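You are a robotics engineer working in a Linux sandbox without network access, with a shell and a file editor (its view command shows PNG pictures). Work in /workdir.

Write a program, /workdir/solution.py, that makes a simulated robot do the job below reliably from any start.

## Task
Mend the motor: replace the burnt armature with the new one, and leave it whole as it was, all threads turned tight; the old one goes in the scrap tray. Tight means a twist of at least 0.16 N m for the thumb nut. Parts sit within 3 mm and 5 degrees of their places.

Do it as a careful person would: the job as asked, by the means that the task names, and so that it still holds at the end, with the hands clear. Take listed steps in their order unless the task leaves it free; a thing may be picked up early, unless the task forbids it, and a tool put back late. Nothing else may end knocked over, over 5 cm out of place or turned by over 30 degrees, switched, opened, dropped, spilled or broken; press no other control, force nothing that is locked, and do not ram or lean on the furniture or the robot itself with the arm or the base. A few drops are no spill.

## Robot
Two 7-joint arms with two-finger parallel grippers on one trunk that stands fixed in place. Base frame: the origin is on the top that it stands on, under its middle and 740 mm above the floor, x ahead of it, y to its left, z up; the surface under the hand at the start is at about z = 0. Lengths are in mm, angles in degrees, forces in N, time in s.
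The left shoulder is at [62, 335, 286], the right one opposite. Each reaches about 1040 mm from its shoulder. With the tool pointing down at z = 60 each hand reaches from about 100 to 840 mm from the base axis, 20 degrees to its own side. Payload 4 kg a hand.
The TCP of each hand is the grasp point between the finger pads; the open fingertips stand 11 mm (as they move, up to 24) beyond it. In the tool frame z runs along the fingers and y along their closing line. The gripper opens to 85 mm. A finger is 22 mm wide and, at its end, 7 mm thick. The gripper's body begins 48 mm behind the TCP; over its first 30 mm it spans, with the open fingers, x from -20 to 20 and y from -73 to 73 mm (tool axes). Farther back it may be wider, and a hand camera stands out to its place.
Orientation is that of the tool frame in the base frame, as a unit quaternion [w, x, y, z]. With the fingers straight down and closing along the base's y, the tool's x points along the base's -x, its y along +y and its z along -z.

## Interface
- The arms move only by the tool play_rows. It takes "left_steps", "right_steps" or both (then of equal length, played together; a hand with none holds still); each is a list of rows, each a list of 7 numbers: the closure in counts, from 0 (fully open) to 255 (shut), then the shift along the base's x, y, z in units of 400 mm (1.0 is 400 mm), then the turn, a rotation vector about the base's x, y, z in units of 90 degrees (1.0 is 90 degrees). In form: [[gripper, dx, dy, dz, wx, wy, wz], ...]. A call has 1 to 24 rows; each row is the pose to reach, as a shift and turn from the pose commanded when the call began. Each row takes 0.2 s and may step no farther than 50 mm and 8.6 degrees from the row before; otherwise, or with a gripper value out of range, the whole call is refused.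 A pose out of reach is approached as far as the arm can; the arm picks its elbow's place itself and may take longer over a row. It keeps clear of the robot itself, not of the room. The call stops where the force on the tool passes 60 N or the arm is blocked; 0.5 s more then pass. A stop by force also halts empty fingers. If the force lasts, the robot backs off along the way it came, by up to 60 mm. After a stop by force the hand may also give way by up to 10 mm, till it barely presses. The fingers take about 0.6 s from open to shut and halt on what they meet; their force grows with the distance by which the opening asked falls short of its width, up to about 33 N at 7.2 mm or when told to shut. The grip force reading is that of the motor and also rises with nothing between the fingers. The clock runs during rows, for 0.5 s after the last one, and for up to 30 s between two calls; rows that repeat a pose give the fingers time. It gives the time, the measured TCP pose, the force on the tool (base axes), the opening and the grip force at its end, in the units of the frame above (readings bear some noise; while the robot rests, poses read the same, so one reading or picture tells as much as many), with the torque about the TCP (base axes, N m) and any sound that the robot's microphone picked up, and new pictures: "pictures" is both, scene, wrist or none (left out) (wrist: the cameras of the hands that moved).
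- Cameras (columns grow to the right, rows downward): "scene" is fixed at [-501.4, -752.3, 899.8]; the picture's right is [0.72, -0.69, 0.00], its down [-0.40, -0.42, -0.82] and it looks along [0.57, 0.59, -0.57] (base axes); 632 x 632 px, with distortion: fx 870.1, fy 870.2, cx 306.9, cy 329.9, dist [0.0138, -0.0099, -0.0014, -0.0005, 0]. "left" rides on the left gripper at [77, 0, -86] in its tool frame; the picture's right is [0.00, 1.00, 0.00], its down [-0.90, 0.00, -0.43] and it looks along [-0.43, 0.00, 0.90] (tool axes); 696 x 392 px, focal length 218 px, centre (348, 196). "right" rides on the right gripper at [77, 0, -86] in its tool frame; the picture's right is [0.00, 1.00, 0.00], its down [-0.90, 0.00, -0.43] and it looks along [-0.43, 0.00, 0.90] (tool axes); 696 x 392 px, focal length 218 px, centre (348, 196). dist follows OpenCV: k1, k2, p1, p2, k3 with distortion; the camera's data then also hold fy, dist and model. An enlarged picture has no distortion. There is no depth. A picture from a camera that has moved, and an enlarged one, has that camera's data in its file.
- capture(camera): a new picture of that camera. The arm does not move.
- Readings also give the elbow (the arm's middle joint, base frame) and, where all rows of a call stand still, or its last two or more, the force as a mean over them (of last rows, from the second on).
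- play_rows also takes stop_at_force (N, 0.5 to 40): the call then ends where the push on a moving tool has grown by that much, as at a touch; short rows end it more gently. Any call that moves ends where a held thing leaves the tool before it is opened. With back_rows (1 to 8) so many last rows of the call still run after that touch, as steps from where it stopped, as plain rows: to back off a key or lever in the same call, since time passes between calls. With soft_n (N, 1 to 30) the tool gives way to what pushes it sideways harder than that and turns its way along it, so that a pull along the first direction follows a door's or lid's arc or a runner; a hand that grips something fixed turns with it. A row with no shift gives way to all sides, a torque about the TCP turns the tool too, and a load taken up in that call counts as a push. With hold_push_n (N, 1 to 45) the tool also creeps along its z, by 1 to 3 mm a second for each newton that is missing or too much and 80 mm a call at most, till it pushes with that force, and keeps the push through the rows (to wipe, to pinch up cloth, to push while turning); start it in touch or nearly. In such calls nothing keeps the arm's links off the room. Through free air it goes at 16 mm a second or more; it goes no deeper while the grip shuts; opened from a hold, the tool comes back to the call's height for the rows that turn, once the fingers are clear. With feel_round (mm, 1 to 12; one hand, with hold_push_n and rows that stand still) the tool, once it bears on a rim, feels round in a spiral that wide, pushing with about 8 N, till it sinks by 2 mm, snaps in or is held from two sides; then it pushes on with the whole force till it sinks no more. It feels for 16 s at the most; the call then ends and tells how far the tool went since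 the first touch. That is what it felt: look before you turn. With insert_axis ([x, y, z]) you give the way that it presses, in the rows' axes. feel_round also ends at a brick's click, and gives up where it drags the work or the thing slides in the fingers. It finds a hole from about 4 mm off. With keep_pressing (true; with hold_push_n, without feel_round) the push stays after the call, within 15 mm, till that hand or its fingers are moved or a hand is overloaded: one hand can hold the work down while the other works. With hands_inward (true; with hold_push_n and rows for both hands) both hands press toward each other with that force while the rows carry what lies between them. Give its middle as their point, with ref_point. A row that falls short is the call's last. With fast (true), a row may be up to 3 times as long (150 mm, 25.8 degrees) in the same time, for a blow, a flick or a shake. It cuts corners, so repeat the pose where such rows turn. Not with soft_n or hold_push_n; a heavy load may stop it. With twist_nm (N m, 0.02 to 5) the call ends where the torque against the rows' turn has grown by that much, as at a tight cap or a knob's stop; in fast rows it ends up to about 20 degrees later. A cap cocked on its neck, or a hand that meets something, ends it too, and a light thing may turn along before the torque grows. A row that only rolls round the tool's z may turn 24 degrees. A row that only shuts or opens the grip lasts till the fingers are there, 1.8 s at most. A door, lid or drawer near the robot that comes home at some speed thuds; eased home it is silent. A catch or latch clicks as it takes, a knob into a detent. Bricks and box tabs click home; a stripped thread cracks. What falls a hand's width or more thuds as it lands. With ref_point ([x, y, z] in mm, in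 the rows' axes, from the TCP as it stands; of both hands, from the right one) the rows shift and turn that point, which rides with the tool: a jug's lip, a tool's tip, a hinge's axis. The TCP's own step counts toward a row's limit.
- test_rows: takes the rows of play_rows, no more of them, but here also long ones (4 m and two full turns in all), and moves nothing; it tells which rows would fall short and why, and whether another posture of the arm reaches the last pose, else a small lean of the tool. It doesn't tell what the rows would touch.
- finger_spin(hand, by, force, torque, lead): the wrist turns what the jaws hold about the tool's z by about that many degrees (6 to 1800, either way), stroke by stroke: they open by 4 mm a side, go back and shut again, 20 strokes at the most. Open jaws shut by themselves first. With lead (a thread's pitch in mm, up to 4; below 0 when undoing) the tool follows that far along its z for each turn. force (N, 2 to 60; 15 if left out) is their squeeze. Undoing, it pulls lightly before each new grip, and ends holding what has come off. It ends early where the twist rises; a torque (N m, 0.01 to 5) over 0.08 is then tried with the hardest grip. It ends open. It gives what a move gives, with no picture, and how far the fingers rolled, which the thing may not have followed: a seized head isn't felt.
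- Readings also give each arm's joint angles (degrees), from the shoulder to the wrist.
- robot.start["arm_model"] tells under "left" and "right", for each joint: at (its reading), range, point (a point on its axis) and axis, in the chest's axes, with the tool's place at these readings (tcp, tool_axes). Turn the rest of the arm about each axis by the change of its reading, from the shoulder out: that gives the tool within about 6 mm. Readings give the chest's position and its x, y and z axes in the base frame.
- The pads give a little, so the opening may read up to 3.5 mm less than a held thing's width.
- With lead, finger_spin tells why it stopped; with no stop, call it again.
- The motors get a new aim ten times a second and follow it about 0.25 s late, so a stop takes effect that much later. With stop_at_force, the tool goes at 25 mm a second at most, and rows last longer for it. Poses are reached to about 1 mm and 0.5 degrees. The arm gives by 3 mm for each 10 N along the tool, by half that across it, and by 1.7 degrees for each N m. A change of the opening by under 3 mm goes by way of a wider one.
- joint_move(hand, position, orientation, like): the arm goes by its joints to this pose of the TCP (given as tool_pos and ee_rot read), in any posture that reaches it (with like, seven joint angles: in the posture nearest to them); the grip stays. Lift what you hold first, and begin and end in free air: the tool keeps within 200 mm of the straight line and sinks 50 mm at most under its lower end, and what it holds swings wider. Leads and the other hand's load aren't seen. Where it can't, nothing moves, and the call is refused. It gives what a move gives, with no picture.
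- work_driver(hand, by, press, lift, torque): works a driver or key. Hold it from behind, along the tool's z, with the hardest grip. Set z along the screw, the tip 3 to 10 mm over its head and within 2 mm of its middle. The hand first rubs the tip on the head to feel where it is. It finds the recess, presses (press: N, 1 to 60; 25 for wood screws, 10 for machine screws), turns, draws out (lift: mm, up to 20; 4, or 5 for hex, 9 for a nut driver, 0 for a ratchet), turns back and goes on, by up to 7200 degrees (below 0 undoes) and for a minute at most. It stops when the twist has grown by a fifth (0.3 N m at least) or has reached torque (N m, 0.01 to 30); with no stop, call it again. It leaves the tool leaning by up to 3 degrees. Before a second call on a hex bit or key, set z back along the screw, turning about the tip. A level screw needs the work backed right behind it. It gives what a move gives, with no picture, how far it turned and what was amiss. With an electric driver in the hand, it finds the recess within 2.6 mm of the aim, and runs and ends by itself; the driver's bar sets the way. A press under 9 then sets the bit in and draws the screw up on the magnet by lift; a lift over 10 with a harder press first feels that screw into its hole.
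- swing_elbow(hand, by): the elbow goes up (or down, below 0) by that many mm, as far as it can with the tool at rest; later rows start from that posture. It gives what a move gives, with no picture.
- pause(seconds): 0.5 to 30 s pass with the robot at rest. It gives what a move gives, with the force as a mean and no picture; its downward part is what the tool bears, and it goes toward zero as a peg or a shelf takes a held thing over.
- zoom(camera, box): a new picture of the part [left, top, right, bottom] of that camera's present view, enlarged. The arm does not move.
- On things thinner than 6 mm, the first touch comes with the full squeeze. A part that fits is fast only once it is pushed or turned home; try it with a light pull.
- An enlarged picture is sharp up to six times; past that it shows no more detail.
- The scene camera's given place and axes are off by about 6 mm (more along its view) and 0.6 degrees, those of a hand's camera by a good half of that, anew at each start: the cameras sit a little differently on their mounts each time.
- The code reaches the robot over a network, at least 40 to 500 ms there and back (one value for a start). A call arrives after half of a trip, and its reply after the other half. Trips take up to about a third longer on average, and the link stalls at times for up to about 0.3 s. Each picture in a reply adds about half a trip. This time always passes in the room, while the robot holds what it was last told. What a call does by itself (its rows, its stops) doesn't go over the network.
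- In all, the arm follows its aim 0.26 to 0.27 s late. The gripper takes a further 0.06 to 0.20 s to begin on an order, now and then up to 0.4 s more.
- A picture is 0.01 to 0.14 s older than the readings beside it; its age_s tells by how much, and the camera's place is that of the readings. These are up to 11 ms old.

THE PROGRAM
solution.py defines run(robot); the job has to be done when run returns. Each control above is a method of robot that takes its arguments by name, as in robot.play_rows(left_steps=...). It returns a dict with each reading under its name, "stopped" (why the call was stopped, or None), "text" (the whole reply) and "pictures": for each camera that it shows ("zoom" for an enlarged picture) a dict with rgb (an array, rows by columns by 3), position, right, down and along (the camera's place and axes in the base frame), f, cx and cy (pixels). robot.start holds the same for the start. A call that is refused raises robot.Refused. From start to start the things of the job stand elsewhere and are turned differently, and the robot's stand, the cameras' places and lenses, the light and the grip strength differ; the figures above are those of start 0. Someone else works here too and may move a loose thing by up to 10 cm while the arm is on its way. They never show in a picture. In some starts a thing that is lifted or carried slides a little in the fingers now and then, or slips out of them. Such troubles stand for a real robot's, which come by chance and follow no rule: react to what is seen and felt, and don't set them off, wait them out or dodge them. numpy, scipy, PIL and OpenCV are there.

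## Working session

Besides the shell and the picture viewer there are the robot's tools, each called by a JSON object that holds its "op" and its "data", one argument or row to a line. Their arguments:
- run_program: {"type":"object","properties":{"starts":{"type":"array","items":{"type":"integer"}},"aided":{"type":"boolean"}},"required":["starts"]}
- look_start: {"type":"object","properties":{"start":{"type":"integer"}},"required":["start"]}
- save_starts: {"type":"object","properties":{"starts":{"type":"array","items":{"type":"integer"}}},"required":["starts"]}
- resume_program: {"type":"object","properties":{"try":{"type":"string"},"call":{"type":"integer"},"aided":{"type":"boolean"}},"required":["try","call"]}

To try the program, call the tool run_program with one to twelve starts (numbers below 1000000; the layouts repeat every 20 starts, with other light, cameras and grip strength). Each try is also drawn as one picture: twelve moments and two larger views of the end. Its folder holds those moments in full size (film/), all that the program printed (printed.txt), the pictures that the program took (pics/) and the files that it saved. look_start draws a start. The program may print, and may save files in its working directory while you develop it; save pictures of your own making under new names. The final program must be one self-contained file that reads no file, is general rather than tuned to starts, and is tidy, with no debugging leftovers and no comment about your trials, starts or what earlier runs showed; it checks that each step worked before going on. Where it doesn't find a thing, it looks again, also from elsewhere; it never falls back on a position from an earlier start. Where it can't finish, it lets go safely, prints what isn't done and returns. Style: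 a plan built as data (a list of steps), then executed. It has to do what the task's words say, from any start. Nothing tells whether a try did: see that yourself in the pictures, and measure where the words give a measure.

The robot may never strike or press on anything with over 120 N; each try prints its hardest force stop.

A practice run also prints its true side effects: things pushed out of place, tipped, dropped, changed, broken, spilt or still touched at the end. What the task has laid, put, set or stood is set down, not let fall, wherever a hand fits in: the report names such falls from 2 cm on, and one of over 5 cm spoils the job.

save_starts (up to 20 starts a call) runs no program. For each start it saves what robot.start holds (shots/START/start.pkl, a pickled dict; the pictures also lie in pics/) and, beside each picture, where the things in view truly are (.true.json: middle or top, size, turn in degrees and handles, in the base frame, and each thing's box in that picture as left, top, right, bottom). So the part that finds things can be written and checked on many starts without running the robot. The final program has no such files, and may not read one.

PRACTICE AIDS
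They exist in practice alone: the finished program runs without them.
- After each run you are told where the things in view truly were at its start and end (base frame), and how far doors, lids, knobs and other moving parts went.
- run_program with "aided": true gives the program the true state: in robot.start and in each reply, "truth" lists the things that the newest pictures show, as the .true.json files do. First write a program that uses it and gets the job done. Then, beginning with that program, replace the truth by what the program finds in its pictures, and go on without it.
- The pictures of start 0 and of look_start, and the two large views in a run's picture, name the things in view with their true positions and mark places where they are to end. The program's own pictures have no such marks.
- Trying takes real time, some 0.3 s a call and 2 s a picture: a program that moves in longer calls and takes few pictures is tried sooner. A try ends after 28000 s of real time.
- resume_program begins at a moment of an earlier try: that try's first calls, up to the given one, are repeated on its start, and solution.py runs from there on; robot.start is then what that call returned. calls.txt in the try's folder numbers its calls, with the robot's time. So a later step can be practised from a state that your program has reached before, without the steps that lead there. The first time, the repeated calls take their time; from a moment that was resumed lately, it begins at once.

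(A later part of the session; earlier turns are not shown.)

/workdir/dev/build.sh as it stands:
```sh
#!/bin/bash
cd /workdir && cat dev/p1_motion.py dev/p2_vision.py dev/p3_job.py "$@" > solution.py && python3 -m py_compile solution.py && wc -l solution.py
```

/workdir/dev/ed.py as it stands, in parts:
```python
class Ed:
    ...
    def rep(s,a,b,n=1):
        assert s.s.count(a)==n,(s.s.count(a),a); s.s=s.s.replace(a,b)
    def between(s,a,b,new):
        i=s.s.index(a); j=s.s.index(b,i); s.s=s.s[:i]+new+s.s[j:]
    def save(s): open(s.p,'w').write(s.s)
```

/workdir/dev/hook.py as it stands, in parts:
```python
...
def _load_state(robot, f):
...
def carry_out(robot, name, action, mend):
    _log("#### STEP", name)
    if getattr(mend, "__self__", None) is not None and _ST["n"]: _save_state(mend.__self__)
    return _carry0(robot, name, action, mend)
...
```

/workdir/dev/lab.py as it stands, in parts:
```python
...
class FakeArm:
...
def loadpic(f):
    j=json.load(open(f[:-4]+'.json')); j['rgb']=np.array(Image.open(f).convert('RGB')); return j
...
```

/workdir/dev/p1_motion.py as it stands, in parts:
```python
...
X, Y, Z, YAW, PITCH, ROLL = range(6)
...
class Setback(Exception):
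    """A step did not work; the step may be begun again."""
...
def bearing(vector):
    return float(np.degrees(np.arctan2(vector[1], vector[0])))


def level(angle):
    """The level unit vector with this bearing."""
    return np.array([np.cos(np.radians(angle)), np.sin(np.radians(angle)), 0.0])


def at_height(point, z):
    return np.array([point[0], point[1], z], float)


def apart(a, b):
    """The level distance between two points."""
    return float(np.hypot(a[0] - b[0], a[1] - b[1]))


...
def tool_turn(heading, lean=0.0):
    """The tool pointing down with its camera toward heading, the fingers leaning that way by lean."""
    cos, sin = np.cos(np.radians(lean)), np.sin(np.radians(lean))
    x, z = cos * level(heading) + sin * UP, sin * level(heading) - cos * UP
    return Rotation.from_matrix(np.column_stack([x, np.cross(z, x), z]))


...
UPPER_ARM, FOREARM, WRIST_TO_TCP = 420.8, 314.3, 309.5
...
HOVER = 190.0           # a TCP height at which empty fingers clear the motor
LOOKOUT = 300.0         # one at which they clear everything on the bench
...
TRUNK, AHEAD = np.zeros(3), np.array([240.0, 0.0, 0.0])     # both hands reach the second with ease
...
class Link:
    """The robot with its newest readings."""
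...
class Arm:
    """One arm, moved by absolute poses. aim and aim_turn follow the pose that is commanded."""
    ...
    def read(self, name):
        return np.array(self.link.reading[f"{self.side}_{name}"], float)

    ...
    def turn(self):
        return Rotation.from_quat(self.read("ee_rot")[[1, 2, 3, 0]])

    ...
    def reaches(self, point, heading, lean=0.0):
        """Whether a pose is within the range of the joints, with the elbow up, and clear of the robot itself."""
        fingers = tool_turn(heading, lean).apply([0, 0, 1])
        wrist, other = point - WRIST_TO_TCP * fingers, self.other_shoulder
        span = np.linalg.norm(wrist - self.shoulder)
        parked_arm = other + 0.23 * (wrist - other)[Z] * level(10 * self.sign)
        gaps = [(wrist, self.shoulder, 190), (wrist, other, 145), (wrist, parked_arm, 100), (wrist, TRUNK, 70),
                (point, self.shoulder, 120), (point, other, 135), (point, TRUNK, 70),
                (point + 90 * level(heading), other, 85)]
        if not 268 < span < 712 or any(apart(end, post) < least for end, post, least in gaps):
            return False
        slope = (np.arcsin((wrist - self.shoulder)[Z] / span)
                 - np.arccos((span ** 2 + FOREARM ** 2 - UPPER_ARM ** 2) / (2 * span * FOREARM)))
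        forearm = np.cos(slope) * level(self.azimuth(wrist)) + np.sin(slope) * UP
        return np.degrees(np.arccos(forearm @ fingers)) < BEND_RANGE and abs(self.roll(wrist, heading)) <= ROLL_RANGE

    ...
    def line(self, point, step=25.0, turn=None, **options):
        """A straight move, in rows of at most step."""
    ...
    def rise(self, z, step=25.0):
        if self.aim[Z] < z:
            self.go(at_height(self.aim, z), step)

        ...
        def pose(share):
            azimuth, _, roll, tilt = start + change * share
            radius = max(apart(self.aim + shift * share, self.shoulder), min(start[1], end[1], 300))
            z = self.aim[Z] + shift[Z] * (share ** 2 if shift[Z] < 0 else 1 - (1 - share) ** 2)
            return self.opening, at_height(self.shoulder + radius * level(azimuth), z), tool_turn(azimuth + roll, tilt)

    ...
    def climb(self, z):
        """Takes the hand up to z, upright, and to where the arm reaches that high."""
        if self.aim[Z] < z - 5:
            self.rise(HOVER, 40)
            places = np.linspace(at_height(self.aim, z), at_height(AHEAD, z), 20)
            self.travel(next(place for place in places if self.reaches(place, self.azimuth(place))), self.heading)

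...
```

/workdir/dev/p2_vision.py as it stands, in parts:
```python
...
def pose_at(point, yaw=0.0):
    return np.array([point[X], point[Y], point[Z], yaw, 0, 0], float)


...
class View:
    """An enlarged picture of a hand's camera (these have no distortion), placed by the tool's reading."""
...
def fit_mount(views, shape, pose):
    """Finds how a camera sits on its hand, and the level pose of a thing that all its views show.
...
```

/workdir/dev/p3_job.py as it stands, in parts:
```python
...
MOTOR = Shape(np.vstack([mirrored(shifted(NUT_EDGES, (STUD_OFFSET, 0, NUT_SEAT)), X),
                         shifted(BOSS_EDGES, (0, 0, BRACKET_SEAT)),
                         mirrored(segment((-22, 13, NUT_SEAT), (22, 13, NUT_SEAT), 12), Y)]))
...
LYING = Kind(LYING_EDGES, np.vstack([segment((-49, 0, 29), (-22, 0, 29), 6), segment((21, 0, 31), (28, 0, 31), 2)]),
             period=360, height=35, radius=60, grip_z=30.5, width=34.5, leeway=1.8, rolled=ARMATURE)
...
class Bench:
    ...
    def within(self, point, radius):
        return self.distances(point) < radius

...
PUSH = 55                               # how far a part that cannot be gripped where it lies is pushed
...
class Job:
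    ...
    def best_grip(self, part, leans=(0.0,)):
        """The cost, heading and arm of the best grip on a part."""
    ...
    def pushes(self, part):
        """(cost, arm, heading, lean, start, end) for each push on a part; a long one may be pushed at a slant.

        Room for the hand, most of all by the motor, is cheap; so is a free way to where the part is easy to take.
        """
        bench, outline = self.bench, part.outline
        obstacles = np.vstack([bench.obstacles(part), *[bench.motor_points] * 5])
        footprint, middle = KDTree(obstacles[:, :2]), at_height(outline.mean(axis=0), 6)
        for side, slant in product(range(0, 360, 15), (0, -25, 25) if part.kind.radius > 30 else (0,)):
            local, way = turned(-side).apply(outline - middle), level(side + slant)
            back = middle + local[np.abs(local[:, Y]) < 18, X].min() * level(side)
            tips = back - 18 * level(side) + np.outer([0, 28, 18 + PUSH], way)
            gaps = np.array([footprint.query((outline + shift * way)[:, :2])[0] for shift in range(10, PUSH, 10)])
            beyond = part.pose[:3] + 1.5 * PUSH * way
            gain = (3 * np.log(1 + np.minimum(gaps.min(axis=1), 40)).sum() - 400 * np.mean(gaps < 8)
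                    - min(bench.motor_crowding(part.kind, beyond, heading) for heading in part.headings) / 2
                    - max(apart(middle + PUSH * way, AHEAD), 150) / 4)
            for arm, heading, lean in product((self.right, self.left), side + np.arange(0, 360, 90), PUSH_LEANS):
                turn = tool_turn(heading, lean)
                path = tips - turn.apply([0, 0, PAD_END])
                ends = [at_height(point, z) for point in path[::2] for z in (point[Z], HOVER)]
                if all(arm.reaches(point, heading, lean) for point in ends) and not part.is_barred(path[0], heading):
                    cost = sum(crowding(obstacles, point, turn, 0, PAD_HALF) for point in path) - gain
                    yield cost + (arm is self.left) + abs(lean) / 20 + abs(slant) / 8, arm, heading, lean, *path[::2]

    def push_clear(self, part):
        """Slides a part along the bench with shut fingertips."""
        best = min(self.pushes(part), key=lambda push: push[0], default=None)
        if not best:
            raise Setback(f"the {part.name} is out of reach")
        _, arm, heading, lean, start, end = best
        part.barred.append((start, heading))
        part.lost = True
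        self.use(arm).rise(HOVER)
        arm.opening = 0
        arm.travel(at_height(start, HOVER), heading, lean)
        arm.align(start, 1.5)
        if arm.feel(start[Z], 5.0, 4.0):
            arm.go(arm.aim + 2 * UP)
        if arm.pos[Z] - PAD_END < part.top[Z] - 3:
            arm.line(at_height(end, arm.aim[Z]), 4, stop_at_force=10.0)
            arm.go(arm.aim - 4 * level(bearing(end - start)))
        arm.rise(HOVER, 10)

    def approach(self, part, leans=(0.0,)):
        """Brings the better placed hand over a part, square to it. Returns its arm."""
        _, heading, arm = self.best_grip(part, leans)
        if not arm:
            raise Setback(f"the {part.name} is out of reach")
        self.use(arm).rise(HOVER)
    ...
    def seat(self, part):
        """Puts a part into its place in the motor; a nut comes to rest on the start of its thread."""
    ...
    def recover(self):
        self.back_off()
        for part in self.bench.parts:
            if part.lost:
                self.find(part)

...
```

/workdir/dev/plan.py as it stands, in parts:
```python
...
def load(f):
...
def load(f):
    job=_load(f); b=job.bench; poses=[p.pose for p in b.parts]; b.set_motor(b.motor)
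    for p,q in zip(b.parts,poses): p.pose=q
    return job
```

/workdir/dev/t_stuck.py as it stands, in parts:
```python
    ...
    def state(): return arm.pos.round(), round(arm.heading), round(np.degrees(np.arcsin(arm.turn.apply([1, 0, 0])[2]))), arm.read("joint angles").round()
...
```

{"op": "resume_program", "data": {
  "try": "062_start161",
  "call": 450
}}

```text
start 161: the program ran to its end; ended at 1472 s after 150 calls; force stops 0; side effects: none; picture: runs/065_start161/film.png
truly, at the start (base frame, mm): new armature middle [227.0, -288.0, 59.0], turned -142.0 degrees; end bracket middle [200.0, -60.0, 129.0], turned -90.0 degrees; thumb nut middle [200.0, -24.0, 139.0], turned -90.0 degrees; thumb nut middle [200.0, -96.0, 139.0], turned -90.0 degrees; burnt armature middle [200.0, -60.0, 75.0], turned -90.0 degrees; scrap tray top [212.0, 68.0, 4.0], turned -77.0 degrees; motor leaflet middle [522.0, -180.0, 133.0], turned -87.0 degrees
truly, at the end (base frame, mm): new armature middle [123.0, -263.0, 17.0], turned -79.0 degrees; end bracket middle [324.0, -135.0, 7.0], turned -144.0 degrees; thumb nut middle [335.0, 125.0, 7.0], turned -29.0 degrees; thumb nut middle [350.0, 65.0, 7.0], turned 117.0 degrees; burnt armature middle [223.0, 59.0, 21.0], turned 107.0 degrees; scrap tray top [212.0, 68.0, 4.0], turned -77.0 degrees; wooden armature block middle [214.0, -201.0, 13.0], turned -103.0 degrees; gearbox leaflet middle [549.0, 480.0, 133.0], turned -90.0 degrees; motor leaflet middle [522.0, -180.0, 133.0], turned -87.0 degrees; drill motor middle [350.0, 305.0, 53.0], turned 90.0 degrees; scrap tray middle [212.0, 68.0, 14.0], turned -77.0 degrees; thrust washer middle [270.0, 345.0, 27.0], turned 90.0 degrees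; planet carrier middle [270.0, 265.0, 28.0], turned 140.0 degrees; wooden parts board middle [270.0, 305.0, 28.0], turned -90.0 degrees
, (180, 20): '120arm', (180, 40): '80arm', (90, 0): '210body', (-90, 0): '130arm'}
L 15 30 {(0, 0): '110arm', (0, -20): '80body', (0, -40): '70body', (180, 0): '160body', (180, 20): '120body', (180, 40): '70body', (90, 0): '130body', (-90, 0): '130body'}
L 15 190 {(0, 0): '140arm', (0, -20): '80arm', (0, -40): '80body', (180, 0): '160arm', (180, 20): '120arm', (180, 40): '80arm', (90, 0): '140arm', (-90, 0): '140arm'}
R 80 30 {(0, 0): '240shou', (0, -20): '130shou', (0, -30): '80shou', (0, -40): '50body', (0, -50): '50body', (45, -40): '250body', (90, 0): '240shou', (135, 40): '90body'}
R 80 110 {(0, 0): '200shou', (0, -20): '100shou', (0, -30): '60shou', (0, -40): '50body', (0, -50): '50body', (45, -40): '250body', (90, 0): '200shou', (135, 40): '100body'}
R 80 190 {(0, 0): '120body', (0, -20): '90body', (0, -30): '70body', (0, -40): '50body', (0, -50): '50body', (45, -40): '240body', (90, 0): '130body', (135, 40): '100body'}
R 45 30 {(0, 0): '240shou', (0, -20): '130shou', (0, -30): '90shou', (0, -40): '50body', (0, -50): '60body', (45, -40): '90body', (90, 0): '240shou', (135, 40): '100body'}
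R 45 110 {(0, 0): '200shou', (0, -20): '100shou', (0, -30): '70shou', (0, -40): '60body', (0, -50): '60body', (45, -40): '100body', (90, 0): '200shou', (135, 40): '100body'}
R 45 190 {(0, 0): '120body', (0, -20): '80body', (0, -30): '70body', (0, -40): '60body', (0, -50): '60body', (45, -40): '100body', (90, 0): '130body', (135, 40): '100body'}
R 0 30 {(0, 0): '240shou', (0, -20): '130shou', (0, -30): '90shou', (0, -40): '60body', (0, -50): '60body', (45, -40): '100body', (90, 0): '240shou', (135, 40): '100body'}
R 0 110 {(0, 0): '200shou', (0, -20): '110shou', (0, -30): '70shou', (0, -40): '60body', (0, -50): '60body', (45, -40): '100body', (90, 0): '200shou', (135, 40): '100body'}
R 0 190 {(0, 0): '110shou', (0, -20): '80body', (0, -30): '60body', (0, -40): '60body', (0, -50): '60body', (45, -40): '100body', (90, 0): '130body', (135, 40): '100body'}
R -30 30 {(0, 0): '240shou', (0, -20): '140shou', (0, -30): '90shou', (0, -40): '50shou', (0, -50): '60body', (45, -40): '100body', (90, 0): '240shou', (135, 40): '100body'}
R -30 110 {(0, 0): '200shou', (0, -20): '110shou', (0, -30): '70shou', (0, -40): '60body', (0, -50): '60body', (45, -40): '100body', (90, 0): '210shou', (135, 40): '100body'}
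R -30 190 {(0, 0): '120shou', (0, -20): '80body', (0, -30): '60body', (0, -40): '60body', (0, -50): '60body', (45, -40): '100body', (90, 0): '130body', (135, 40): '100body'}
```

```bash
cd /workdir && head -8 runs/065_start161/printed.txt
```

```text
[  60.1 -330.   285.8]
L 80 30 {(0, 0): '110body', (0, -20): '80body', (0, -40): '70body', (180, 0): '150body', (180, 20): '110body', (180, 40): '70body', (90, 0): '120body', (-90, 0): '120body'}
L 80 190 {(0, 0): '120arm', (0, -20): '90arm', (0, -40): '80body', (180, 0): '170arm', (180, 20): '120arm', (180, 40): '80arm', (90, 0): '130arm', (-90, 0): '130arm'}
L 45 30 {(0, 0): '110arm', (0, -20): '80body', (0, -40): '70body', (180, 0): '150body', (180, 20): '110body', (180, 40): '70body', (90, 0): '190body', (-90, 0): '120body'}
L 45 190 {(0, 0): '120arm', (0, -20): '90arm', (0, -40): '80body', (180, 0): '170arm', (180, 20): '120arm', (180, 40): '80arm', (90, 0): '210body', (-90, 0): '130arm'}
L 15 30 {(0, 0): '110arm', (0, -20): '80body', (0, -40): '70body', (180, 0): '160body', (180, 20): '120body', (180, 40): '70body', (90, 0): '130body', (-90, 0): '130body'}
L 15 190 {(0, 0): '140arm', (0, -20): '80arm', (0, -40): '80body', (180, 0): '160arm', (180, 20): '120arm', (180, 40): '80arm', (90, 0): '140arm', (-90, 0): '140arm'}
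R 80 30 {(0, 0): '240shou', (0, -20): '130shou', (0, -30): '80shou', (0, -40): '50body', (0, -50): '50body', (45, -40): '250body', (90, 0): '240shou', (135, 40): '90body'}
```

```bash
cd /workdir && cp dev/p1_motion.py dev/p1_062.py && cp dev/p3_job.py dev/p3_062.py && cat dev/ed.py dev/lab.py && nproc && python3 - <<'EOF'
import json,glob
for s in range(20):
    fs=glob.glob(f'/workdir/shots/{s}/pics/*scene.true.json')+glob.glob(f'/workdir/shots/{s}/*scene.true.json')
    if not fs: print(s,'none'); continue
    t=json.load(open(fs[0]))
    t=t if isinstance(t,list) else t.get('things',t)
    print(s,[(x['name'][:12],x.get('centre') or x.get('top')) for x in t if x['name'] in('new armature','end bracket','wooden armature block')])
EOF
```

```text
class Ed:
    def __init__(s,p): s.p='/workdir/dev/'+p; s.s=open(s.p).read()
    def rep(s,a,b,n=1):
        assert s.s.count(a)==n,(s.s.count(a),a); s.s=s.s.replace(a,b)
    def between(s,a,b,new):
        i=s.s.index(a); j=s.s.index(b,i); s.s=s.s[:i]+new+s.s[j:]
    def save(s): open(s.p,'w').write(s.s)
import json,glob,pickle,sys,os
import numpy as np
from PIL import Image, ImageDraw
src=''.join(open('/workdir/dev/'+f).read() for f in ('p1_motion.py','p2_vision.py','p3_job.py') if os.path.exists('/workdir/dev/'+f))
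exec(compile(src,'/workdir/solution.py','exec'),globals())
NOMINAL=np.r_[77,0,-86,Rotation.from_matrix(np.array([[0,1,0],[-0.9026,0,-0.4305],[-0.4305,0,0.9026]]).T).as_rotvec(degrees=True)]
class FakeArm:
    def __init__(s,side='right'): s.side=side; s.mount=NOMINAL.copy()
def mkview(f,arm,pos=None,quat=None):
    p=loadpic(f)
    if pos is None:
        arm.turn=Rotation.from_matrix(np.array([p[k] for k in('right','down','along')]).T)*Rotation.from_rotvec(NOMINAL[3:],degrees=True).inv()
        arm.pos=np.array(p['position'])-arm.turn.apply(NOMINAL[:3])
    else: arm.pos,arm.turn=np.array(pos),Rotation.from_quat(quat)
    return View(p,arm)
def loadpic(f):
    j=json.load(open(f[:-4]+'.json')); j['rgb']=np.array(Image.open(f).convert('RGB')); return j
def draw(view,items,scale=1):
    im=Image.fromarray(np.clip(view.rgb,0,255).astype(np.uint8)); im=im.resize((int(im.width*scale),int(im.height*scale)),Image.LANCZOS); d=ImageDraw.Draw(im)
    for pose,edges in items:
        for u,v in (view.project(placed(pose,edges[:,:3]))+0.5)*scale: d.ellipse([u-1.2,v-1.2,u+.7,v+.7],fill=(255,0,255))
    return im
def sheet(ims,out,cols=2):
    w=max(i.width for i in ims);h=max(i.height for i in ims); W=Image.new('RGB',(w*cols,h*((len(ims)+cols-1)//cols)))
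    for k,i in enumerate(ims): W.paste(i,(k%cols*w,k//cols*h))
    W.save(out)
def runviews(d):
    rec=pickle.load(open(d+'/views.pkl','rb')); fs=sorted(glob.glob(d+'/pics/*_zoom.png')); out=[]
    for (n,side,pos,q,mount),f in zip(rec,fs):
        A=FakeArm(side); A.mount=mount; v=mkview(f,A,pos,q); v.n=n; v.file=f; out.append(v)
    return out
np.set_printoptions(precision=2,suppress=True,linewidth=170)
def truth(s):
    out={}
    for f in sorted(glob.glob(f'/workdir/shots/{s%20}/pics/*.true.json')):
        j=json.load(open(f))
        for t in (j if isinstance(j,list) else j.get('things',j)): out.setdefault(t['name'],t)
    return out
def scatter(sets,xl,yl,title,S=220):
    im=Image.new('RGB',(S,S),'white'); d=ImageDraw.Draw(im)
    fx=lambda x:(x-xl[0])/(xl[1]-xl[0])*S; fy=lambda y:S-(y-yl[0])/(yl[1]-yl[0])*S
    for g in np.arange(-2,2,.2): d.line([fx(g),0,fx(g),S],fill=(0,0,0) if abs(g)<1e-6 else (215,215,215)); d.line([0,fy(g),S,fy(g)],fill=(0,0,0) if abs(g)<1e-6 else (215,215,215))
    for x,y,c in sets:
        for a,b in zip(x,y):
            if np.isfinite(a+b): d.point((fx(a),fy(b)),fill=c)
    d.text((2,2),title,fill=(0,0,255)); d.rectangle([0,0,S-1,S-1],outline=(0,0,0)); return im
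2
0 [('new armature', [124.0, -171.0, 59.0]), ('end bracket', [200.0, -60.0, 129.0]), ('wooden armat', [210.0, -215.0, 14.0])]
1 [('new armature', [227.0, -288.0, 59.0]), ('end bracket', [200.0, -60.0, 129.0]), ('wooden armat', [210.0, -215.0, 14.0])]
2 [('new armature', [190.0, -197.0, 59.0]), ('end bracket', [200.0, 40.0, 129.0]), ('wooden armat', [210.0, -115.0, 14.0])]
3 [('new armature', [115.0, -124.0, 59.0]), ('end bracket', [200.0, 40.0, 129.0]), ('wooden armat', [210.0, -115.0, 14.0])]
4 [('new armature', [110.0, -174.0, 59.0]), ('end bracket', [200.0, 40.0, 129.0]), ('wooden armat', [94.0, -116.0, 14.0])]
5 [('new armature', [191.0, -181.0, 59.0]), ('end bracket', [200.0, 40.0, 129.0]), ('wooden armat', [210.0, -115.0, 14.0])]
6 [('new armature', [237.0, -160.0, 59.0]), ('end bracket', [200.0, 90.0, 129.0]), ('wooden armat', [210.0, -65.0, 14.0])]
7 [('new armature', [296.0, -142.0, 59.0]), ('end bracket', [200.0, 40.0, 129.0]), ('wooden armat', [210.0, -115.0, 14.0])]
8 [('new armature', [136.0, -11.0, 59.0]), ('end bracket', [200.0, -10.0, 129.0]), ('wooden armat', [210.0, -165.0, 14.0])]
9 [('new armature', [272.0, -138.0, 59.0]), ('end bracket', [200.0, -60.0, 129.0]), ('wooden armat', [210.0, -215.0, 14.0])]
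10 [('new armature', [264.0, -124.0, 59.0]), ('end bracket', [200.0, -60.0, 129.0]), ('wooden armat', [210.0, -215.0, 14.0])]
11 [('new armature', [142.0, -79.0, 59.0]), ('end bracket', [200.0, -60.0, 129.0]), ('wooden armat', [210.0, -215.0, 14.0])]
12 [('new armature', [265.0, -119.0, 59.0]), ('end bracket', [200.0, -60.0, 129.0]), ('wooden armat', [210.0, -215.0, 14.0])]
13 [('new armature', [131.0, -37.0, 59.0]), ('end bracket', [200.0, -60.0, 129.0]), ('wooden armat', [210.0, -215.0, 14.0])]
14 [('new armature', [294.0, 8.0, 59.0]), ('end bracket', [200.0, -10.0, 129.0]), ('wooden armat', [210.0, -165.0, 14.0])]
15 [('new armature', [307.0, -123.0, 59.0]), ('end bracket', [200.0, 40.0, 129.0]), ('wooden armat', [210.0, -115.0, 14.0])]
16 [('new armature', [102.0, -130.0, 59.0]), ('end bracket', [200.0, -60.0, 129.0]), ('wooden armat', [210.0, -215.0, 14.0])]
17 [('new armature', [121.0, -12.0, 59.0]), ('end bracket', [200.0, 40.0, 129.0]), ('wooden armat', [210.0, -115.0, 14.0])]
18 [('new armature', [291.0, -125.0, 59.0]), ('end bracket', [200.0, -60.0, 129.0]), ('wooden armat', [210.0, -215.0, 14.0])]
19 [('new armature', [141.0, -110.0, 59.0]), ('end bracket', [200.0, 40.0, 129.0]), ('wooden armat', [210.0, -115.0, 14.0])]
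```

```bash
cd /workdir && python3 - <<'EOF'
import sys; sys.path.insert(0,'dev')
from ed import Ed
e=Ed('p1_motion.py')
e.between('        fingers = tool_turn(heading, lean).apply([0, 0, 1])\n','        if not 268 < span','''        turn, own, other = tool_turn(heading, lean), self.shoulder, self.other_shoulder
        fingers = turn.apply([0, 0, 1])
        wrist, body, camera = point + turn.apply([[0, 0, -WRIST_TO_TCP], [0, 0, -85], [90, 0, -85]])
        span = np.linalg.norm(wrist - own)
        parked_arm = other + 0.23 * (wrist - other)[Z] * level(10 * self.sign)
        gaps = [(wrist, own, 190), (wrist, other, 145), (wrist, parked_arm, 100), (wrist, TRUNK, 70), (body, own, 120),
                (body, other, 135), (camera, other, 85), (point, own, 70), (point, other, 85), (point, TRUNK, 70)]
''')
e.rep("np.arcsin((wrist - self.shoulder)[Z] / span)","np.arcsin((wrist - own)[Z] / span)")
e.save()
e=Ed('p3_job.py')
e.rep('''            arm.rise(HOVER, 10)
            arm.climb(LOOKOUT)
''','''            try:
                arm.rise(HOVER, 10)
                arm.climb(LOOKOUT)
            except Setback:     # hemmed in by the robot itself; there is more room toward the middle of the bench
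                arm.line(arm.aim + 60 * level(bearing(AHEAD - arm.aim)), 5, stop_at_force=5.0)
                raise
''')
e.save()
EOF
cat > dev/mc.py <<'EOF'
import sys,time; sys.path.insert(0,'/workdir/dev')
import lab
if sys.argv[1]=='old':
    exec(''.join(open('/workdir/dev/'+f).read() for f in ('p1_062.py','p2_vision.py','p3_062.py')),vars(lab))
from plan import *
rng=np.random.default_rng(int(sys.argv[3]) if len(sys.argv)>3 else 0)
job=load(sys.argv[2]); b=job.bench; part=b.new
b.heights[b.within(part.pose,42)]=0
part.kind=LYING; res=[]
while len(res)<14:
    p=pose_at(at_height(job.right.shoulder+rng.uniform(75,150)*level(rng.uniform(-10,85)),0),rng.uniform(-180,180))
    part.pose=p; part.barred=[]; o=part.outline
    if min(apart(q,job.right.shoulder) for q in o)<50 or min(apart(q,(210,-215)) for q in o)<40: continue
    track=[]
    for n in range(7):
        track.append(tuple(int(v) for v in part.pose[:2]))
        if job.best_grip(part)[0]<np.inf: break
        best=min(job.pushes(part),key=lambda q:q[0],default=None)
        if not best: n=9; break
        _,arm,h,l,s,e=best; track.append('%s%d'%(arm.side[0],l)); part.barred.append((s,h))
        part.pose=pose_at(part.pose[:3]+50*level(bearing(e-s)),part.pose[YAW])
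    res.append(n); print(n,int(p[YAW]),*track,flush=True)
print(res)
EOF
(timeout 550 python3 dev/mc.py old 058_start141/state_178 > /tmp/mc_old.txt 2>&1 & timeout 550 python3 dev/mc.py new 058_start141/state_178 > /tmp/mc_new.txt 2>&1; wait); cat /tmp/mc_old.txt /tmp/mc_new.txt
```

```text
1 -165 (178, -296) r-40 (219, -268)
5 148 (89, -259) r-40 (136, -276) r-40 (107, -235) l20 (69, -203) l40 (20, -195) l0 (65, -173)
1 82 (198, -346) r-40 (233, -311)
4 14 (87, -246) r-40 (38, -237) r-40 (83, -216) l20 (38, -195) l20 (81, -170)
3 -169 (144, -281) l-20 (165, -326) r-40 (197, -288) r-40 (244, -270)
4 178 (168, -276) r-40 (120, -263) r-40 (91, -222) l-40 (53, -189) l20 (91, -157)
0 54 (145, -208)
3 -68 (159, -247) l20 (123, -211) l-40 (78, -190) l0 (128, -190)
2 156 (89, -222) l20 (51, -190) l0 (100, -181)
6 -64 (132, -258) l20 (165, -297) r-40 (136, -256) l20 (98, -224) l0 (139, -252) l-40 (100, -220) l0 (55, -199) l20
4 -39 (170, -285) r-40 (127, -260) r-40 (98, -219) l-40 (53, -197) l20 (101, -184)
6 44 (198, -301) r-40 (163, -336) r-40 (184, -291) r-40 (167, -338) r-40 (199, -300) r-40 (171, -341) r-40 (192, -295) r-40
3 -158 (86, -240) l40 (41, -219) r-40 (86, -198) l20 (132, -177)
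1 -161 (191, -302) r-40 (232, -273)
[1, 5, 1, 4, 3, 4, 0, 3, 2, 6, 4, 6, 3, 1]
1 -165 (178, -296) r-40 (225, -279)
5 148 (89, -259) l-20 (130, -288) r-40 (113, -241) l-20 (88, -198) l0 (39, -189) r-40 (52, -141)
1 82 (198, -346) r-40 (233, -311)
3 14 (87, -246) l20 (38, -237) r-40 (63, -194) r-40 (76, -145)
2 -169 (144, -281) l-20 (179, -316) r-40 (223, -291)
5 178 (168, -276) r-40 (118, -271) r-40 (70, -258) l40 (25, -237) r-40 (50, -194) l40 (63, -146)
0 54 (145, -208)
3 -68 (159, -247) l-20 (118, -218) l40 (79, -186) l0 (129, -186)
1 156 (89, -222) l20 (61, -181)
3 -64 (132, -258) l-20 (107, -215) l20 (69, -183) l0 (119, -183)
6 -39 (170, -285) r-40 (127, -260) l20 (168, -288) r-40 (121, -271) l-20 (104, -224) l20 (54, -228) r-40 (95, -200) l0
1 44 (198, -301) r-40 (242, -276)
4 -158 (86, -240) l20 (39, -258) l40 (85, -236) l20 (46, -204) l20 (85, -172)
1 -161 (191, -302) r-40 (238, -285)
[1, 5, 1, 3, 2, 5, 0, 3, 1, 3, 6, 1, 4, 1]
```

```bash
cd /workdir && python3 - <<'EOF'
import sys; sys.path.insert(0,'dev')
from ed import Ed
e=Ed('p3_job.py')
e.rep('''                    - max(apart(middle + PUSH * way, AHEAD), 150) / 4)
''','''                    - max(apart(middle + PUSH * way, AHEAD), 150) / 4
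                    + min(apart(beyond, self.right.shoulder), apart(beyond, self.left.shoulder), 190))
''')
e.save()
EOF
(timeout 550 python3 dev/mc.py new 058_start141/state_178 1 > /tmp/mc_new1.txt 2>&1 & timeout 550 python3 dev/mc.py new 058_start141/state_178 > /tmp/mc_new.txt 2>&1; wait); cat /tmp/mc_new.txt /tmp/mc_new1.txt
```

```text
1 -165 (178, -296) r-40 (225, -279)
2 148 (89, -259) r-40 (98, -210) l40 (77, -165)
1 82 (198, -346) r-40 (233, -311)
3 14 (87, -246) l20 (38, -237) r-40 (51, -189) l0 (89, -157)
2 -169 (144, -281) l-20 (179, -316) r-40 (223, -291)
1 178 (168, -276) r-40 (215, -258)
0 54 (145, -208)
1 -68 (159, -247) l20 (134, -203)
1 156 (89, -222) l20 (61, -181)
3 -64 (132, -258) l-20 (107, -215) l-20 (69, -183) l20 (86, -136)
1 -39 (170, -285) l20 (211, -313)
1 44 (198, -301) r-40 (242, -276)
2 -158 (86, -240) r-40 (86, -190) l20 (73, -142)
1 -161 (191, -302) r-40 (238, -285)
[1, 2, 1, 3, 2, 1, 0, 1, 1, 3, 1, 1, 2, 1]
1 -128 (79, -218) l20 (124, -197)
0 -27 (197, -280)
2 -70 (102, -239) l40 (151, -231) l-20 (119, -192)
1 -34 (168, -324) r-40 (215, -307)
3 90 (147, -306) r-40 (160, -258) l-20 (135, -215) l-20 (122, -166)
2 173 (137, -273) l20 (178, -302) r-40 (221, -277)
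1 44 (173, -328) r-40 (217, -303)
3 -14 (119, -279) l-20 (90, -238) r-40 (82, -189) l20 (99, -142)
2 126 (110, -268) l-20 (93, -221) l20 (64, -180)
1 122 (175, -299) r-40 (218, -324)
2 91 (148, -259) l-20 (135, -211) l-20 (122, -162)
1 108 (192, -310) r-40 (241, -323)
2 127 (149, -333) r-40 (199, -329) r-40 (247, -316)
1 -10 (100, -196) l40 (61, -164)
[1, 0, 2, 1, 3, 2, 1, 3, 2, 1, 2, 1, 2, 1]
```

{"op": "save_starts", "data": {
  "starts": [161]
}}

```text
shots/161: start.pkl, pics/000_scene.true.json, pics/000_right.true.json, pics/000_left.true.json
```

```bash
cd /workdir; sed -n 175,256p runs/062_start161/calls.txt | tr '\n' ';'; ls runs/062_start161/pics | head -40; sed -n '/^def fit_mount/,/^$/p' dev/p2_vision.py; sed -n '/^class View/,/def project/p' dev/p2_vision.py
```

```text
175 518.9 s play_rows;176 524.6 s play_rows;177 526.7 s play_rows;178 528.6 s play_rows;179 530.1 s play_rows;180 532.2 s play_rows;181 537.9 s play_rows;182 539.4 s play_rows;183 539.8 s zoom;184 543.1 s play_rows;185 543.4 s zoom;186 546.8 s play_rows;187 550.2 s joint_move;188 555.9 s play_rows;189 558.9 s play_rows;190 559.2 s zoom;191 560.5 s play_rows;192 563.4 s play_rows;193 563.8 s zoom;194 566.9 s play_rows;195 567.2 s zoom;196 568.5 s play_rows;197 569.7 s play_rows;198 570.8 s play_rows;199 571.9 s play_rows;200 573.0 s play_rows;201 574.3 s play_rows;202 575.6 s play_rows;203 577.3 s play_rows;204 578.3 s play_rows;205 579.9 s play_rows;206 581.0 s play_rows;207 583.0 s play_rows;208 584.4 s play_rows;209 588.2 s play_rows;210 592.9 s joint_move;211 596.0 s play_rows;212 596.4 s zoom;213 599.7 s play_rows;214 600.1 s zoom;215 603.8 s play_rows;216 606.3 s joint_move;217 609.2 s play_rows;218 609.5 s zoom;219 612.4 s play_rows;220 612.8 s zoom;221 615.8 s play_rows;222 616.2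 s zoom;223 645.6 s play_rows;224 646.7 s play_rows;225 647.1 s zoom;226 650.4 s play_rows;227 650.7 s zoom;228 657.1 s play_rows;229 662.8 s play_rows;230 667.5 s play_rows;231 668.6 s play_rows;232 673.4 s play_rows;233 674.5 s play_rows;234 678.8 s play_rows;235 680.3 s play_rows;236 682.9 s play_rows;237 685.0 s play_rows;238 685.4 s zoom;239 688.7 s play_rows;240 689.1 s zoom;241 692.5 s play_rows;242 695.5 s joint_move;243 698.5 s play_rows;244 698.8 s zoom;245 701.7 s play_rows;246 702.0 s zoom;247 704.9 s play_rows;248 705.3 s zoom;249 731.0 s play_rows;250 731.4 s zoom;251 734.7 s play_rows;252 735.1 s zoom;253 738.5 s play_rows;254 738.8 s zoom;255 742.1 s play_rows;256 742.5 s zoom;000_left.json
000_left.png
000_right.json
000_right.png
000_scene.json
000_scene.png
008_zoom.json
008_zoom.png
011_zoom.json
011_zoom.png
013_zoom.json
013_zoom.png
021_zoom.json
021_zoom.png
024_zoom.json
024_zoom.png
026_zoom.json
026_zoom.png
029_zoom.json
029_zoom.png
031_zoom.json
031_zoom.png
038_zoom.json
038_zoom.png
040_zoom.json
040_zoom.png
043_zoom.json
043_zoom.png
045_zoom.json
045_zoom.png
048_zoom.json
048_zoom.png
053_zoom.json
053_zoom.png
056_zoom.json
056_zoom.png
058_zoom.json
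058_zoom.png
061_zoom.json
061_zoom.png
def fit_mount(views, shape, pose):
    """Finds how a camera sits on its hand, and the level pose of a thing that all its views show.

class View:
    """An enlarged picture of a hand's camera (these have no distortion), placed by the tool's reading."""

    def __init__(self, picture, arm):
        self.arm, self.tcp, self.tool_axes = arm, arm.pos, arm.turn.as_matrix()
        self.focal, self.middle = picture["f"], np.array([picture["cx"], picture["cy"]]) - 0.5
        self.rgb = cv2.GaussianBlur(picture["rgb"].astype(np.float32), (0, 0), 0.8)

    def project(self, points, mount=None):
```

```bash
cd /workdir && cat > dev/remount.py <<'EOF'
import sys; sys.path.insert(0,'/workdir/dev')
from lab import *
import types
start=pickle.load(open('/workdir/shots/161/start.pkl','rb'))
link=Link(types.SimpleNamespace(start=start))
fs=sorted(glob.glob('/workdir/runs/062_start161/pics/*_zoom.png'))
st=pickle.load(open('/workdir/runs/058_start141/state_178.pkl','rb'))
for side,files in (('left',fs[3:8]),('right',fs[8:13])):
    arm=Arm(link,side); views=[]
    for f in files:
        p=loadpic(f); A=FakeArm(side); A.mount=arm.mount
        A.turn=Rotation.from_matrix(np.array([p[k] for k in('right','down','along')]).T)*Rotation.from_rotvec(arm.mount[3:],degrees=True).inv()
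        A.pos=np.array(p['position'])-A.turn.apply(arm.mount[:3]); views.append(View(p,A))
    m,pose,agree=fit_mount(views,MOTOR,pose_at([200,-60,0],90)); print(side,arm.mount,m,pose,agree)
    arm.mount=m; st['arms'][side]={k:v for k,v in vars(arm).items() if k!='link'}
for p in st['parts']: print(p['name'],p['kind'],p['pose'])
P={p['name']:p for p in st['parts']}
P['end bracket']['pose']=pose_at([324,-135,0],-144); P['first nut']['pose']=pose_at([350,65,0]); P['second nut']['pose']=pose_at([335,125,0])
P['burnt armature']['pose']=pose_at([223,59,4],107)
pickle.dump(st,open('/workdir/runs/062_start161/state.pkl','wb'))
EOF
python3 dev/remount.py
cat > dev/t_161.py <<'EOF'

def run(robot):
    job = _load_state(robot, "/workdir/runs/062_start161/state.pkl"); b = job.bench
    for a in (job.left, job.right): a.aim, a.aim_turn, a.opening = a.pos, a.turn, a.gap
    b.new.lost = True
    b.heights[b.within(b.motor, 62)] = 1
    def mend(): job.recover()
    first = [True]
    def action():
        if first.pop() if first else False: raise Setback("resumed")
        job.seat(b.new)
    print(carry_out(robot, "put the new armature in", action, job.recover))
    print(carry_out(robot, "clear", job.clear, job.back_off))
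EOF
dev/build.sh dev/hook.py dev/t_161.py
```

```text
left [ 76.6    0.55 -86.4  -20.01 -19.99  88.51] [ 76.7    1.53 -86.58 -19.78 -20.35  88.3 ] [200.24 -59.     0.    90.13   0.     0.  ] 0.9547169811320755
right [ 77.73   0.16 -87.36 -19.96 -19.94  88.5 ] [ 76.35   2.27 -84.36 -20.01 -20.2   88.3 ] [198.67 -59.4    0.    89.77   0.     0.  ] 0.9726415094339622
first nut NUT [ 349.3    64.7     0.   -155.38    0.      0.  ]
second nut NUT [335.   125.9    0.   188.53   0.     0.  ]
end bracket BRACKET [ 325.9  -135.4     0.     36.35    0.      0.  ]
burnt armature LYING [212.33  69.63   4.   192.36   0.     0.  ]
new armature ARMATURE [ 226.61 -288.13    0.      0.      0.      0.  ]
1580 solution.py
```

{"op": "resume_program", "data": {
  "try": "062_start161",
  "call": 450
}}

```text
start 161: the program ran to its end; ended at 2564 s after 390 calls; force stops 0; side effects: none; picture: runs/067_start161/film.png
truly, at the start (base frame, mm): new armature middle [227.0, -288.0, 59.0], turned -142.0 degrees; end bracket middle [200.0, -60.0, 129.0], turned -90.0 degrees; thumb nut middle [200.0, -24.0, 139.0], turned -90.0 degrees; thumb nut middle [200.0, -96.0, 139.0], turned -90.0 degrees; burnt armature middle [200.0, -60.0, 75.0], turned -90.0 degrees; scrap tray top [212.0, 68.0, 4.0], turned -77.0 degrees; motor leaflet middle [522.0, -180.0, 133.0], turned -87.0 degrees
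truly, at the end (base frame, mm): new armature middle [200.0, -60.0, 75.0], turned 173.0 degrees; end bracket middle [324.0, -135.0, 7.0], turned -144.0 degrees; thumb nut middle [335.0, 125.0, 7.0], turned -29.0 degrees; thumb nut middle [350.0, 65.0, 7.0], turned 117.0 degrees; burnt armature middle [223.0, 59.0, 21.0], turned 107.0 degrees; scrap tray top [212.0, 68.0, 4.0], turned -77.0 degrees; gearbox leaflet middle [549.0, 480.0, 133.0], turned -90.0 degrees; drill motor middle [350.0, 305.0, 53.0], turned 90.0 degrees; motor leaflet middle [522.0, -180.0, 133.0], turned -87.0 degrees; thrust washer middle [270.0, 345.0, 27.0], turned 90.0 degrees; planet carrier middle [270.0, 265.0, 28.0], turned 140.0 degrees; wooden parts board middle [270.0, 305.0, 28.0], turned -90.0 degrees; output spindle middle [190.0, 345.0, 43.0], turned 90.0 degrees
put the new armature in: resumed
put the new armature in: the left hand met something on its way
put the new armature in: the new armature had to be pushed clear first
put the new armature in: the new armature had to be pushed clear first
put the new armature in: the new armature had to be pushed clear first
put the new armature in: the right arm fell short of its aim
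put the new armature in: the new armature had to be pushed clear first
put the new armature in: the new armature had to be pushed clear first
put the new armature in: what the right hand held has slipped out
True
True
```

```bash
cd /workdir; grep -E "####|!!|found|push |fell|out of reach|blocked|== (roll_over|take|lay_aside|push_clear|seat)" runs/067_start161/log.txt | cut -c1-330
```

```text
   1 1402.6 #### STEP put the new armature in
   3 1404.6     play_ l 7  [153.9, -227.1, 190.4] F [-0.3, -0.3, 0.1] T [0.0, 0.04, 0.01] gap 34.7 0.1 J [79.0, 45.0, -38.0, 87.0, 68.0, 78.0, -125.0] stopped in row 1 (left hand): the arm was blocked (arm near the other arm); the commanded  ['left hand out of reach, approached as far as the arm can: row 1 (row 1: the arm would 
   4 1407.9 !! back_off Setback('the left hand met something on its way')
   4 1407.9 !! recover Setback('the left hand met something on its way')
  90 1675.7    found new armature LYING [130.3, -261.6, 0.0, 11.5, 0.0, 0.0]
  90 1675.7 == seat ['new armature']
  90 1675.7 == roll_over ['new armature']
  90 1675.7 == take ['new armature']
  90 1675.7 == push_clear ['new armature']
  90 1675.7    push -72.4 left 600 40 [77.9, -226.9, 22.9] [141.1, -263.4, 22.9]
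 100 1714.1 !! take Setback('the new armature had to be pushed clear first')
 100 1714.1 !! roll_over Setback('the new armature had to be pushed clear first')
 100 1714.1 !! seat Setback('the new armature had to be pushed clear first')
 120 1781.7    found new armature LYING [171.8, -285.6, 0.0, 26.7, 0.0, 0.0]
 120 1781.7 == seat ['new armature']
 120 1781.7 == roll_over ['new armature']
 120 1781.7 == take ['new armature']
 120 1781.7 == push_clear ['new armature']
 120 1781.7    push -135.8 left 390 -20 [147.0, -258.5, 26.7] [206.8, -300.3, 26.7]
 129 1819.3 !! take Setback('the new armature had to be pushed clear first')
 129 1819.3 !! roll_over Setback('the new armature had to be pushed clear first')
 129 1819.3 !! seat Setback('the new armature had to be pushed clear first')
 150 1894.8    found new armature LYING [225.9, -356.5, 0.0, 25.8, 0.0, 0.0]
 150 1894.8 == seat ['new armature']
 150 1894.8 == roll_over ['new armature']
 150 1894.8 == take ['new armature']
 150 1894.8 == push_clear ['new armature']
 150 1894.8    push -167.1 right 345 -20 [207.0, -411.0, 26.7] [225.9, -340.5, 26.7]
 156 1920.5 !! take Setback('the new armature had to be pushed clear first')
 156 1920.5 !! roll_over Setback('the new armature had to be pushed clear first')
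 156 1920.5 !! seat Setback('the new armature had to be pushed clear first')
 175 1980.0    found new armature LYING [202.3, -305.2, 0.0, 26.5, 0.0, 0.0]
 175 1980.0 == seat ['new armature']
 175 1980.0 == roll_over ['new armature']
 175 1980.0 == take ['new armature']
 175 1980.0 == push_clear ['new armature']
 175 1980.0    push -167.5 right 300 -40 [137.8, -357.7, 22.9] [201.1, -321.2, 22.9]
 176 1987.5     play_ r 19  [144.9, -355.9, 206.4] F [0.6, 0.7, -0.2] T [-0.01, -0.03, -0.01] gap 0.0 26.6 J [-23.0, 9.0, 21.0, 133.0, -8.0, 75.0, -2.0]  ["right hand out of reach, approached as far as the arm can: row 17 (row 17: the arm would meet the robot's body; short by 10.0 mm and 5.0 degrees)", 'stops so far: 1']
 176 1987.5 !! push_clear Setback('the right arm fell short of its aim')
 176 1987.5 !! take Setback('the right arm fell short of its aim')
 176 1987.5 !! roll_over Setback('the right arm fell short of its aim')
 176 1987.5 !! seat Setback('the right arm fell short of its aim')
 182 1998.0    found new armature LYING [202.4, -304.9, 0.0, 26.4, 0.0, 0.0]
 182 1998.0 == seat ['new armature']
 182 1998.0 == roll_over ['new armature']
 182 1998.0 == take ['new armature']
 182 1998.0 == push_clear ['new armature']
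 182 1998.0    push -165.1 right 315 -40 [152.5, -367.9, 22.9] [204.1, -316.3, 22.9]
 189 2027.2 !! take Setback('the new armature had to be pushed clear first')
 189 2027.2 !! roll_over Setback('the new armature had to be pushed clear first')
 189 2027.2 !! seat Setback('the new armature had to be pushed clear first')
 207 2088.3    found new armature LYING [186.6, -269.0, 0.0, 26.1, 0.0, 0.0]
 207 2088.3 == seat ['new armature']
 207 2088.3 == roll_over ['new armature']
 207 2088.3 == take ['new armature']
 207 2088.3 == push_clear ['new armature']
 207 2088.3    push -107.1 left 405 -20 [153.3, -245.7, 26.7] [204.9, -297.3, 26.7]
 216 2124.7 !! take Setback('the new armature had to be pushed clear first')
 216 2124.7 !! roll_over Setback('the new armature had to be pushed clear first')
 216 2124.7 !! seat Setback('the new armature had to be pushed clear first')
 237 2199.7    found new armature LYING [221.4, -324.6, 0.0, 31.4, 0.0, 0.0]
 237 2199.7 == seat ['new armature']
 237 2199.7 == roll_over ['new armature']
 237 2199.7 == take ['new armature']
 251 2234.6 == lay_aside ['new armature']
 251 2234.6 == take ['new armature']
 258 2251.3 == take ['new armature']
 271 2281.1 == lay_aside ['new armature']
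 271 2281.1 == take ['new armature']
 287 2321.6 !! roll_over Setback('what the right hand held has slipped out')
 287 2321.6 !! seat Setback('what the right hand held has slipped out')
 306 2385.9    found new armature LYING [374.9, -301.7, 0.0, -78.4, 0.0, 0.0]
 306 2385.9 == seat ['new armature']
 306 2385.9 == roll_over ['new armature']
 306 2385.9 == take ['new armature']
 317 2411.7 == lay_aside ['new armature']
 317 2411.7 == take ['new armature']
 325 2431.9 == take ['new armature']
 339 2455.2 == lay_aside ['new armature']
 339 2455.2 == take ['new armature']
 364 2513.0    found new armature ARMATURE [352.7, -24.6, 0.0, 91.5, 0.0, 0.0]
 364 2513.0 == take ['new armature']
 387 2556.1 #### STEP clear
```

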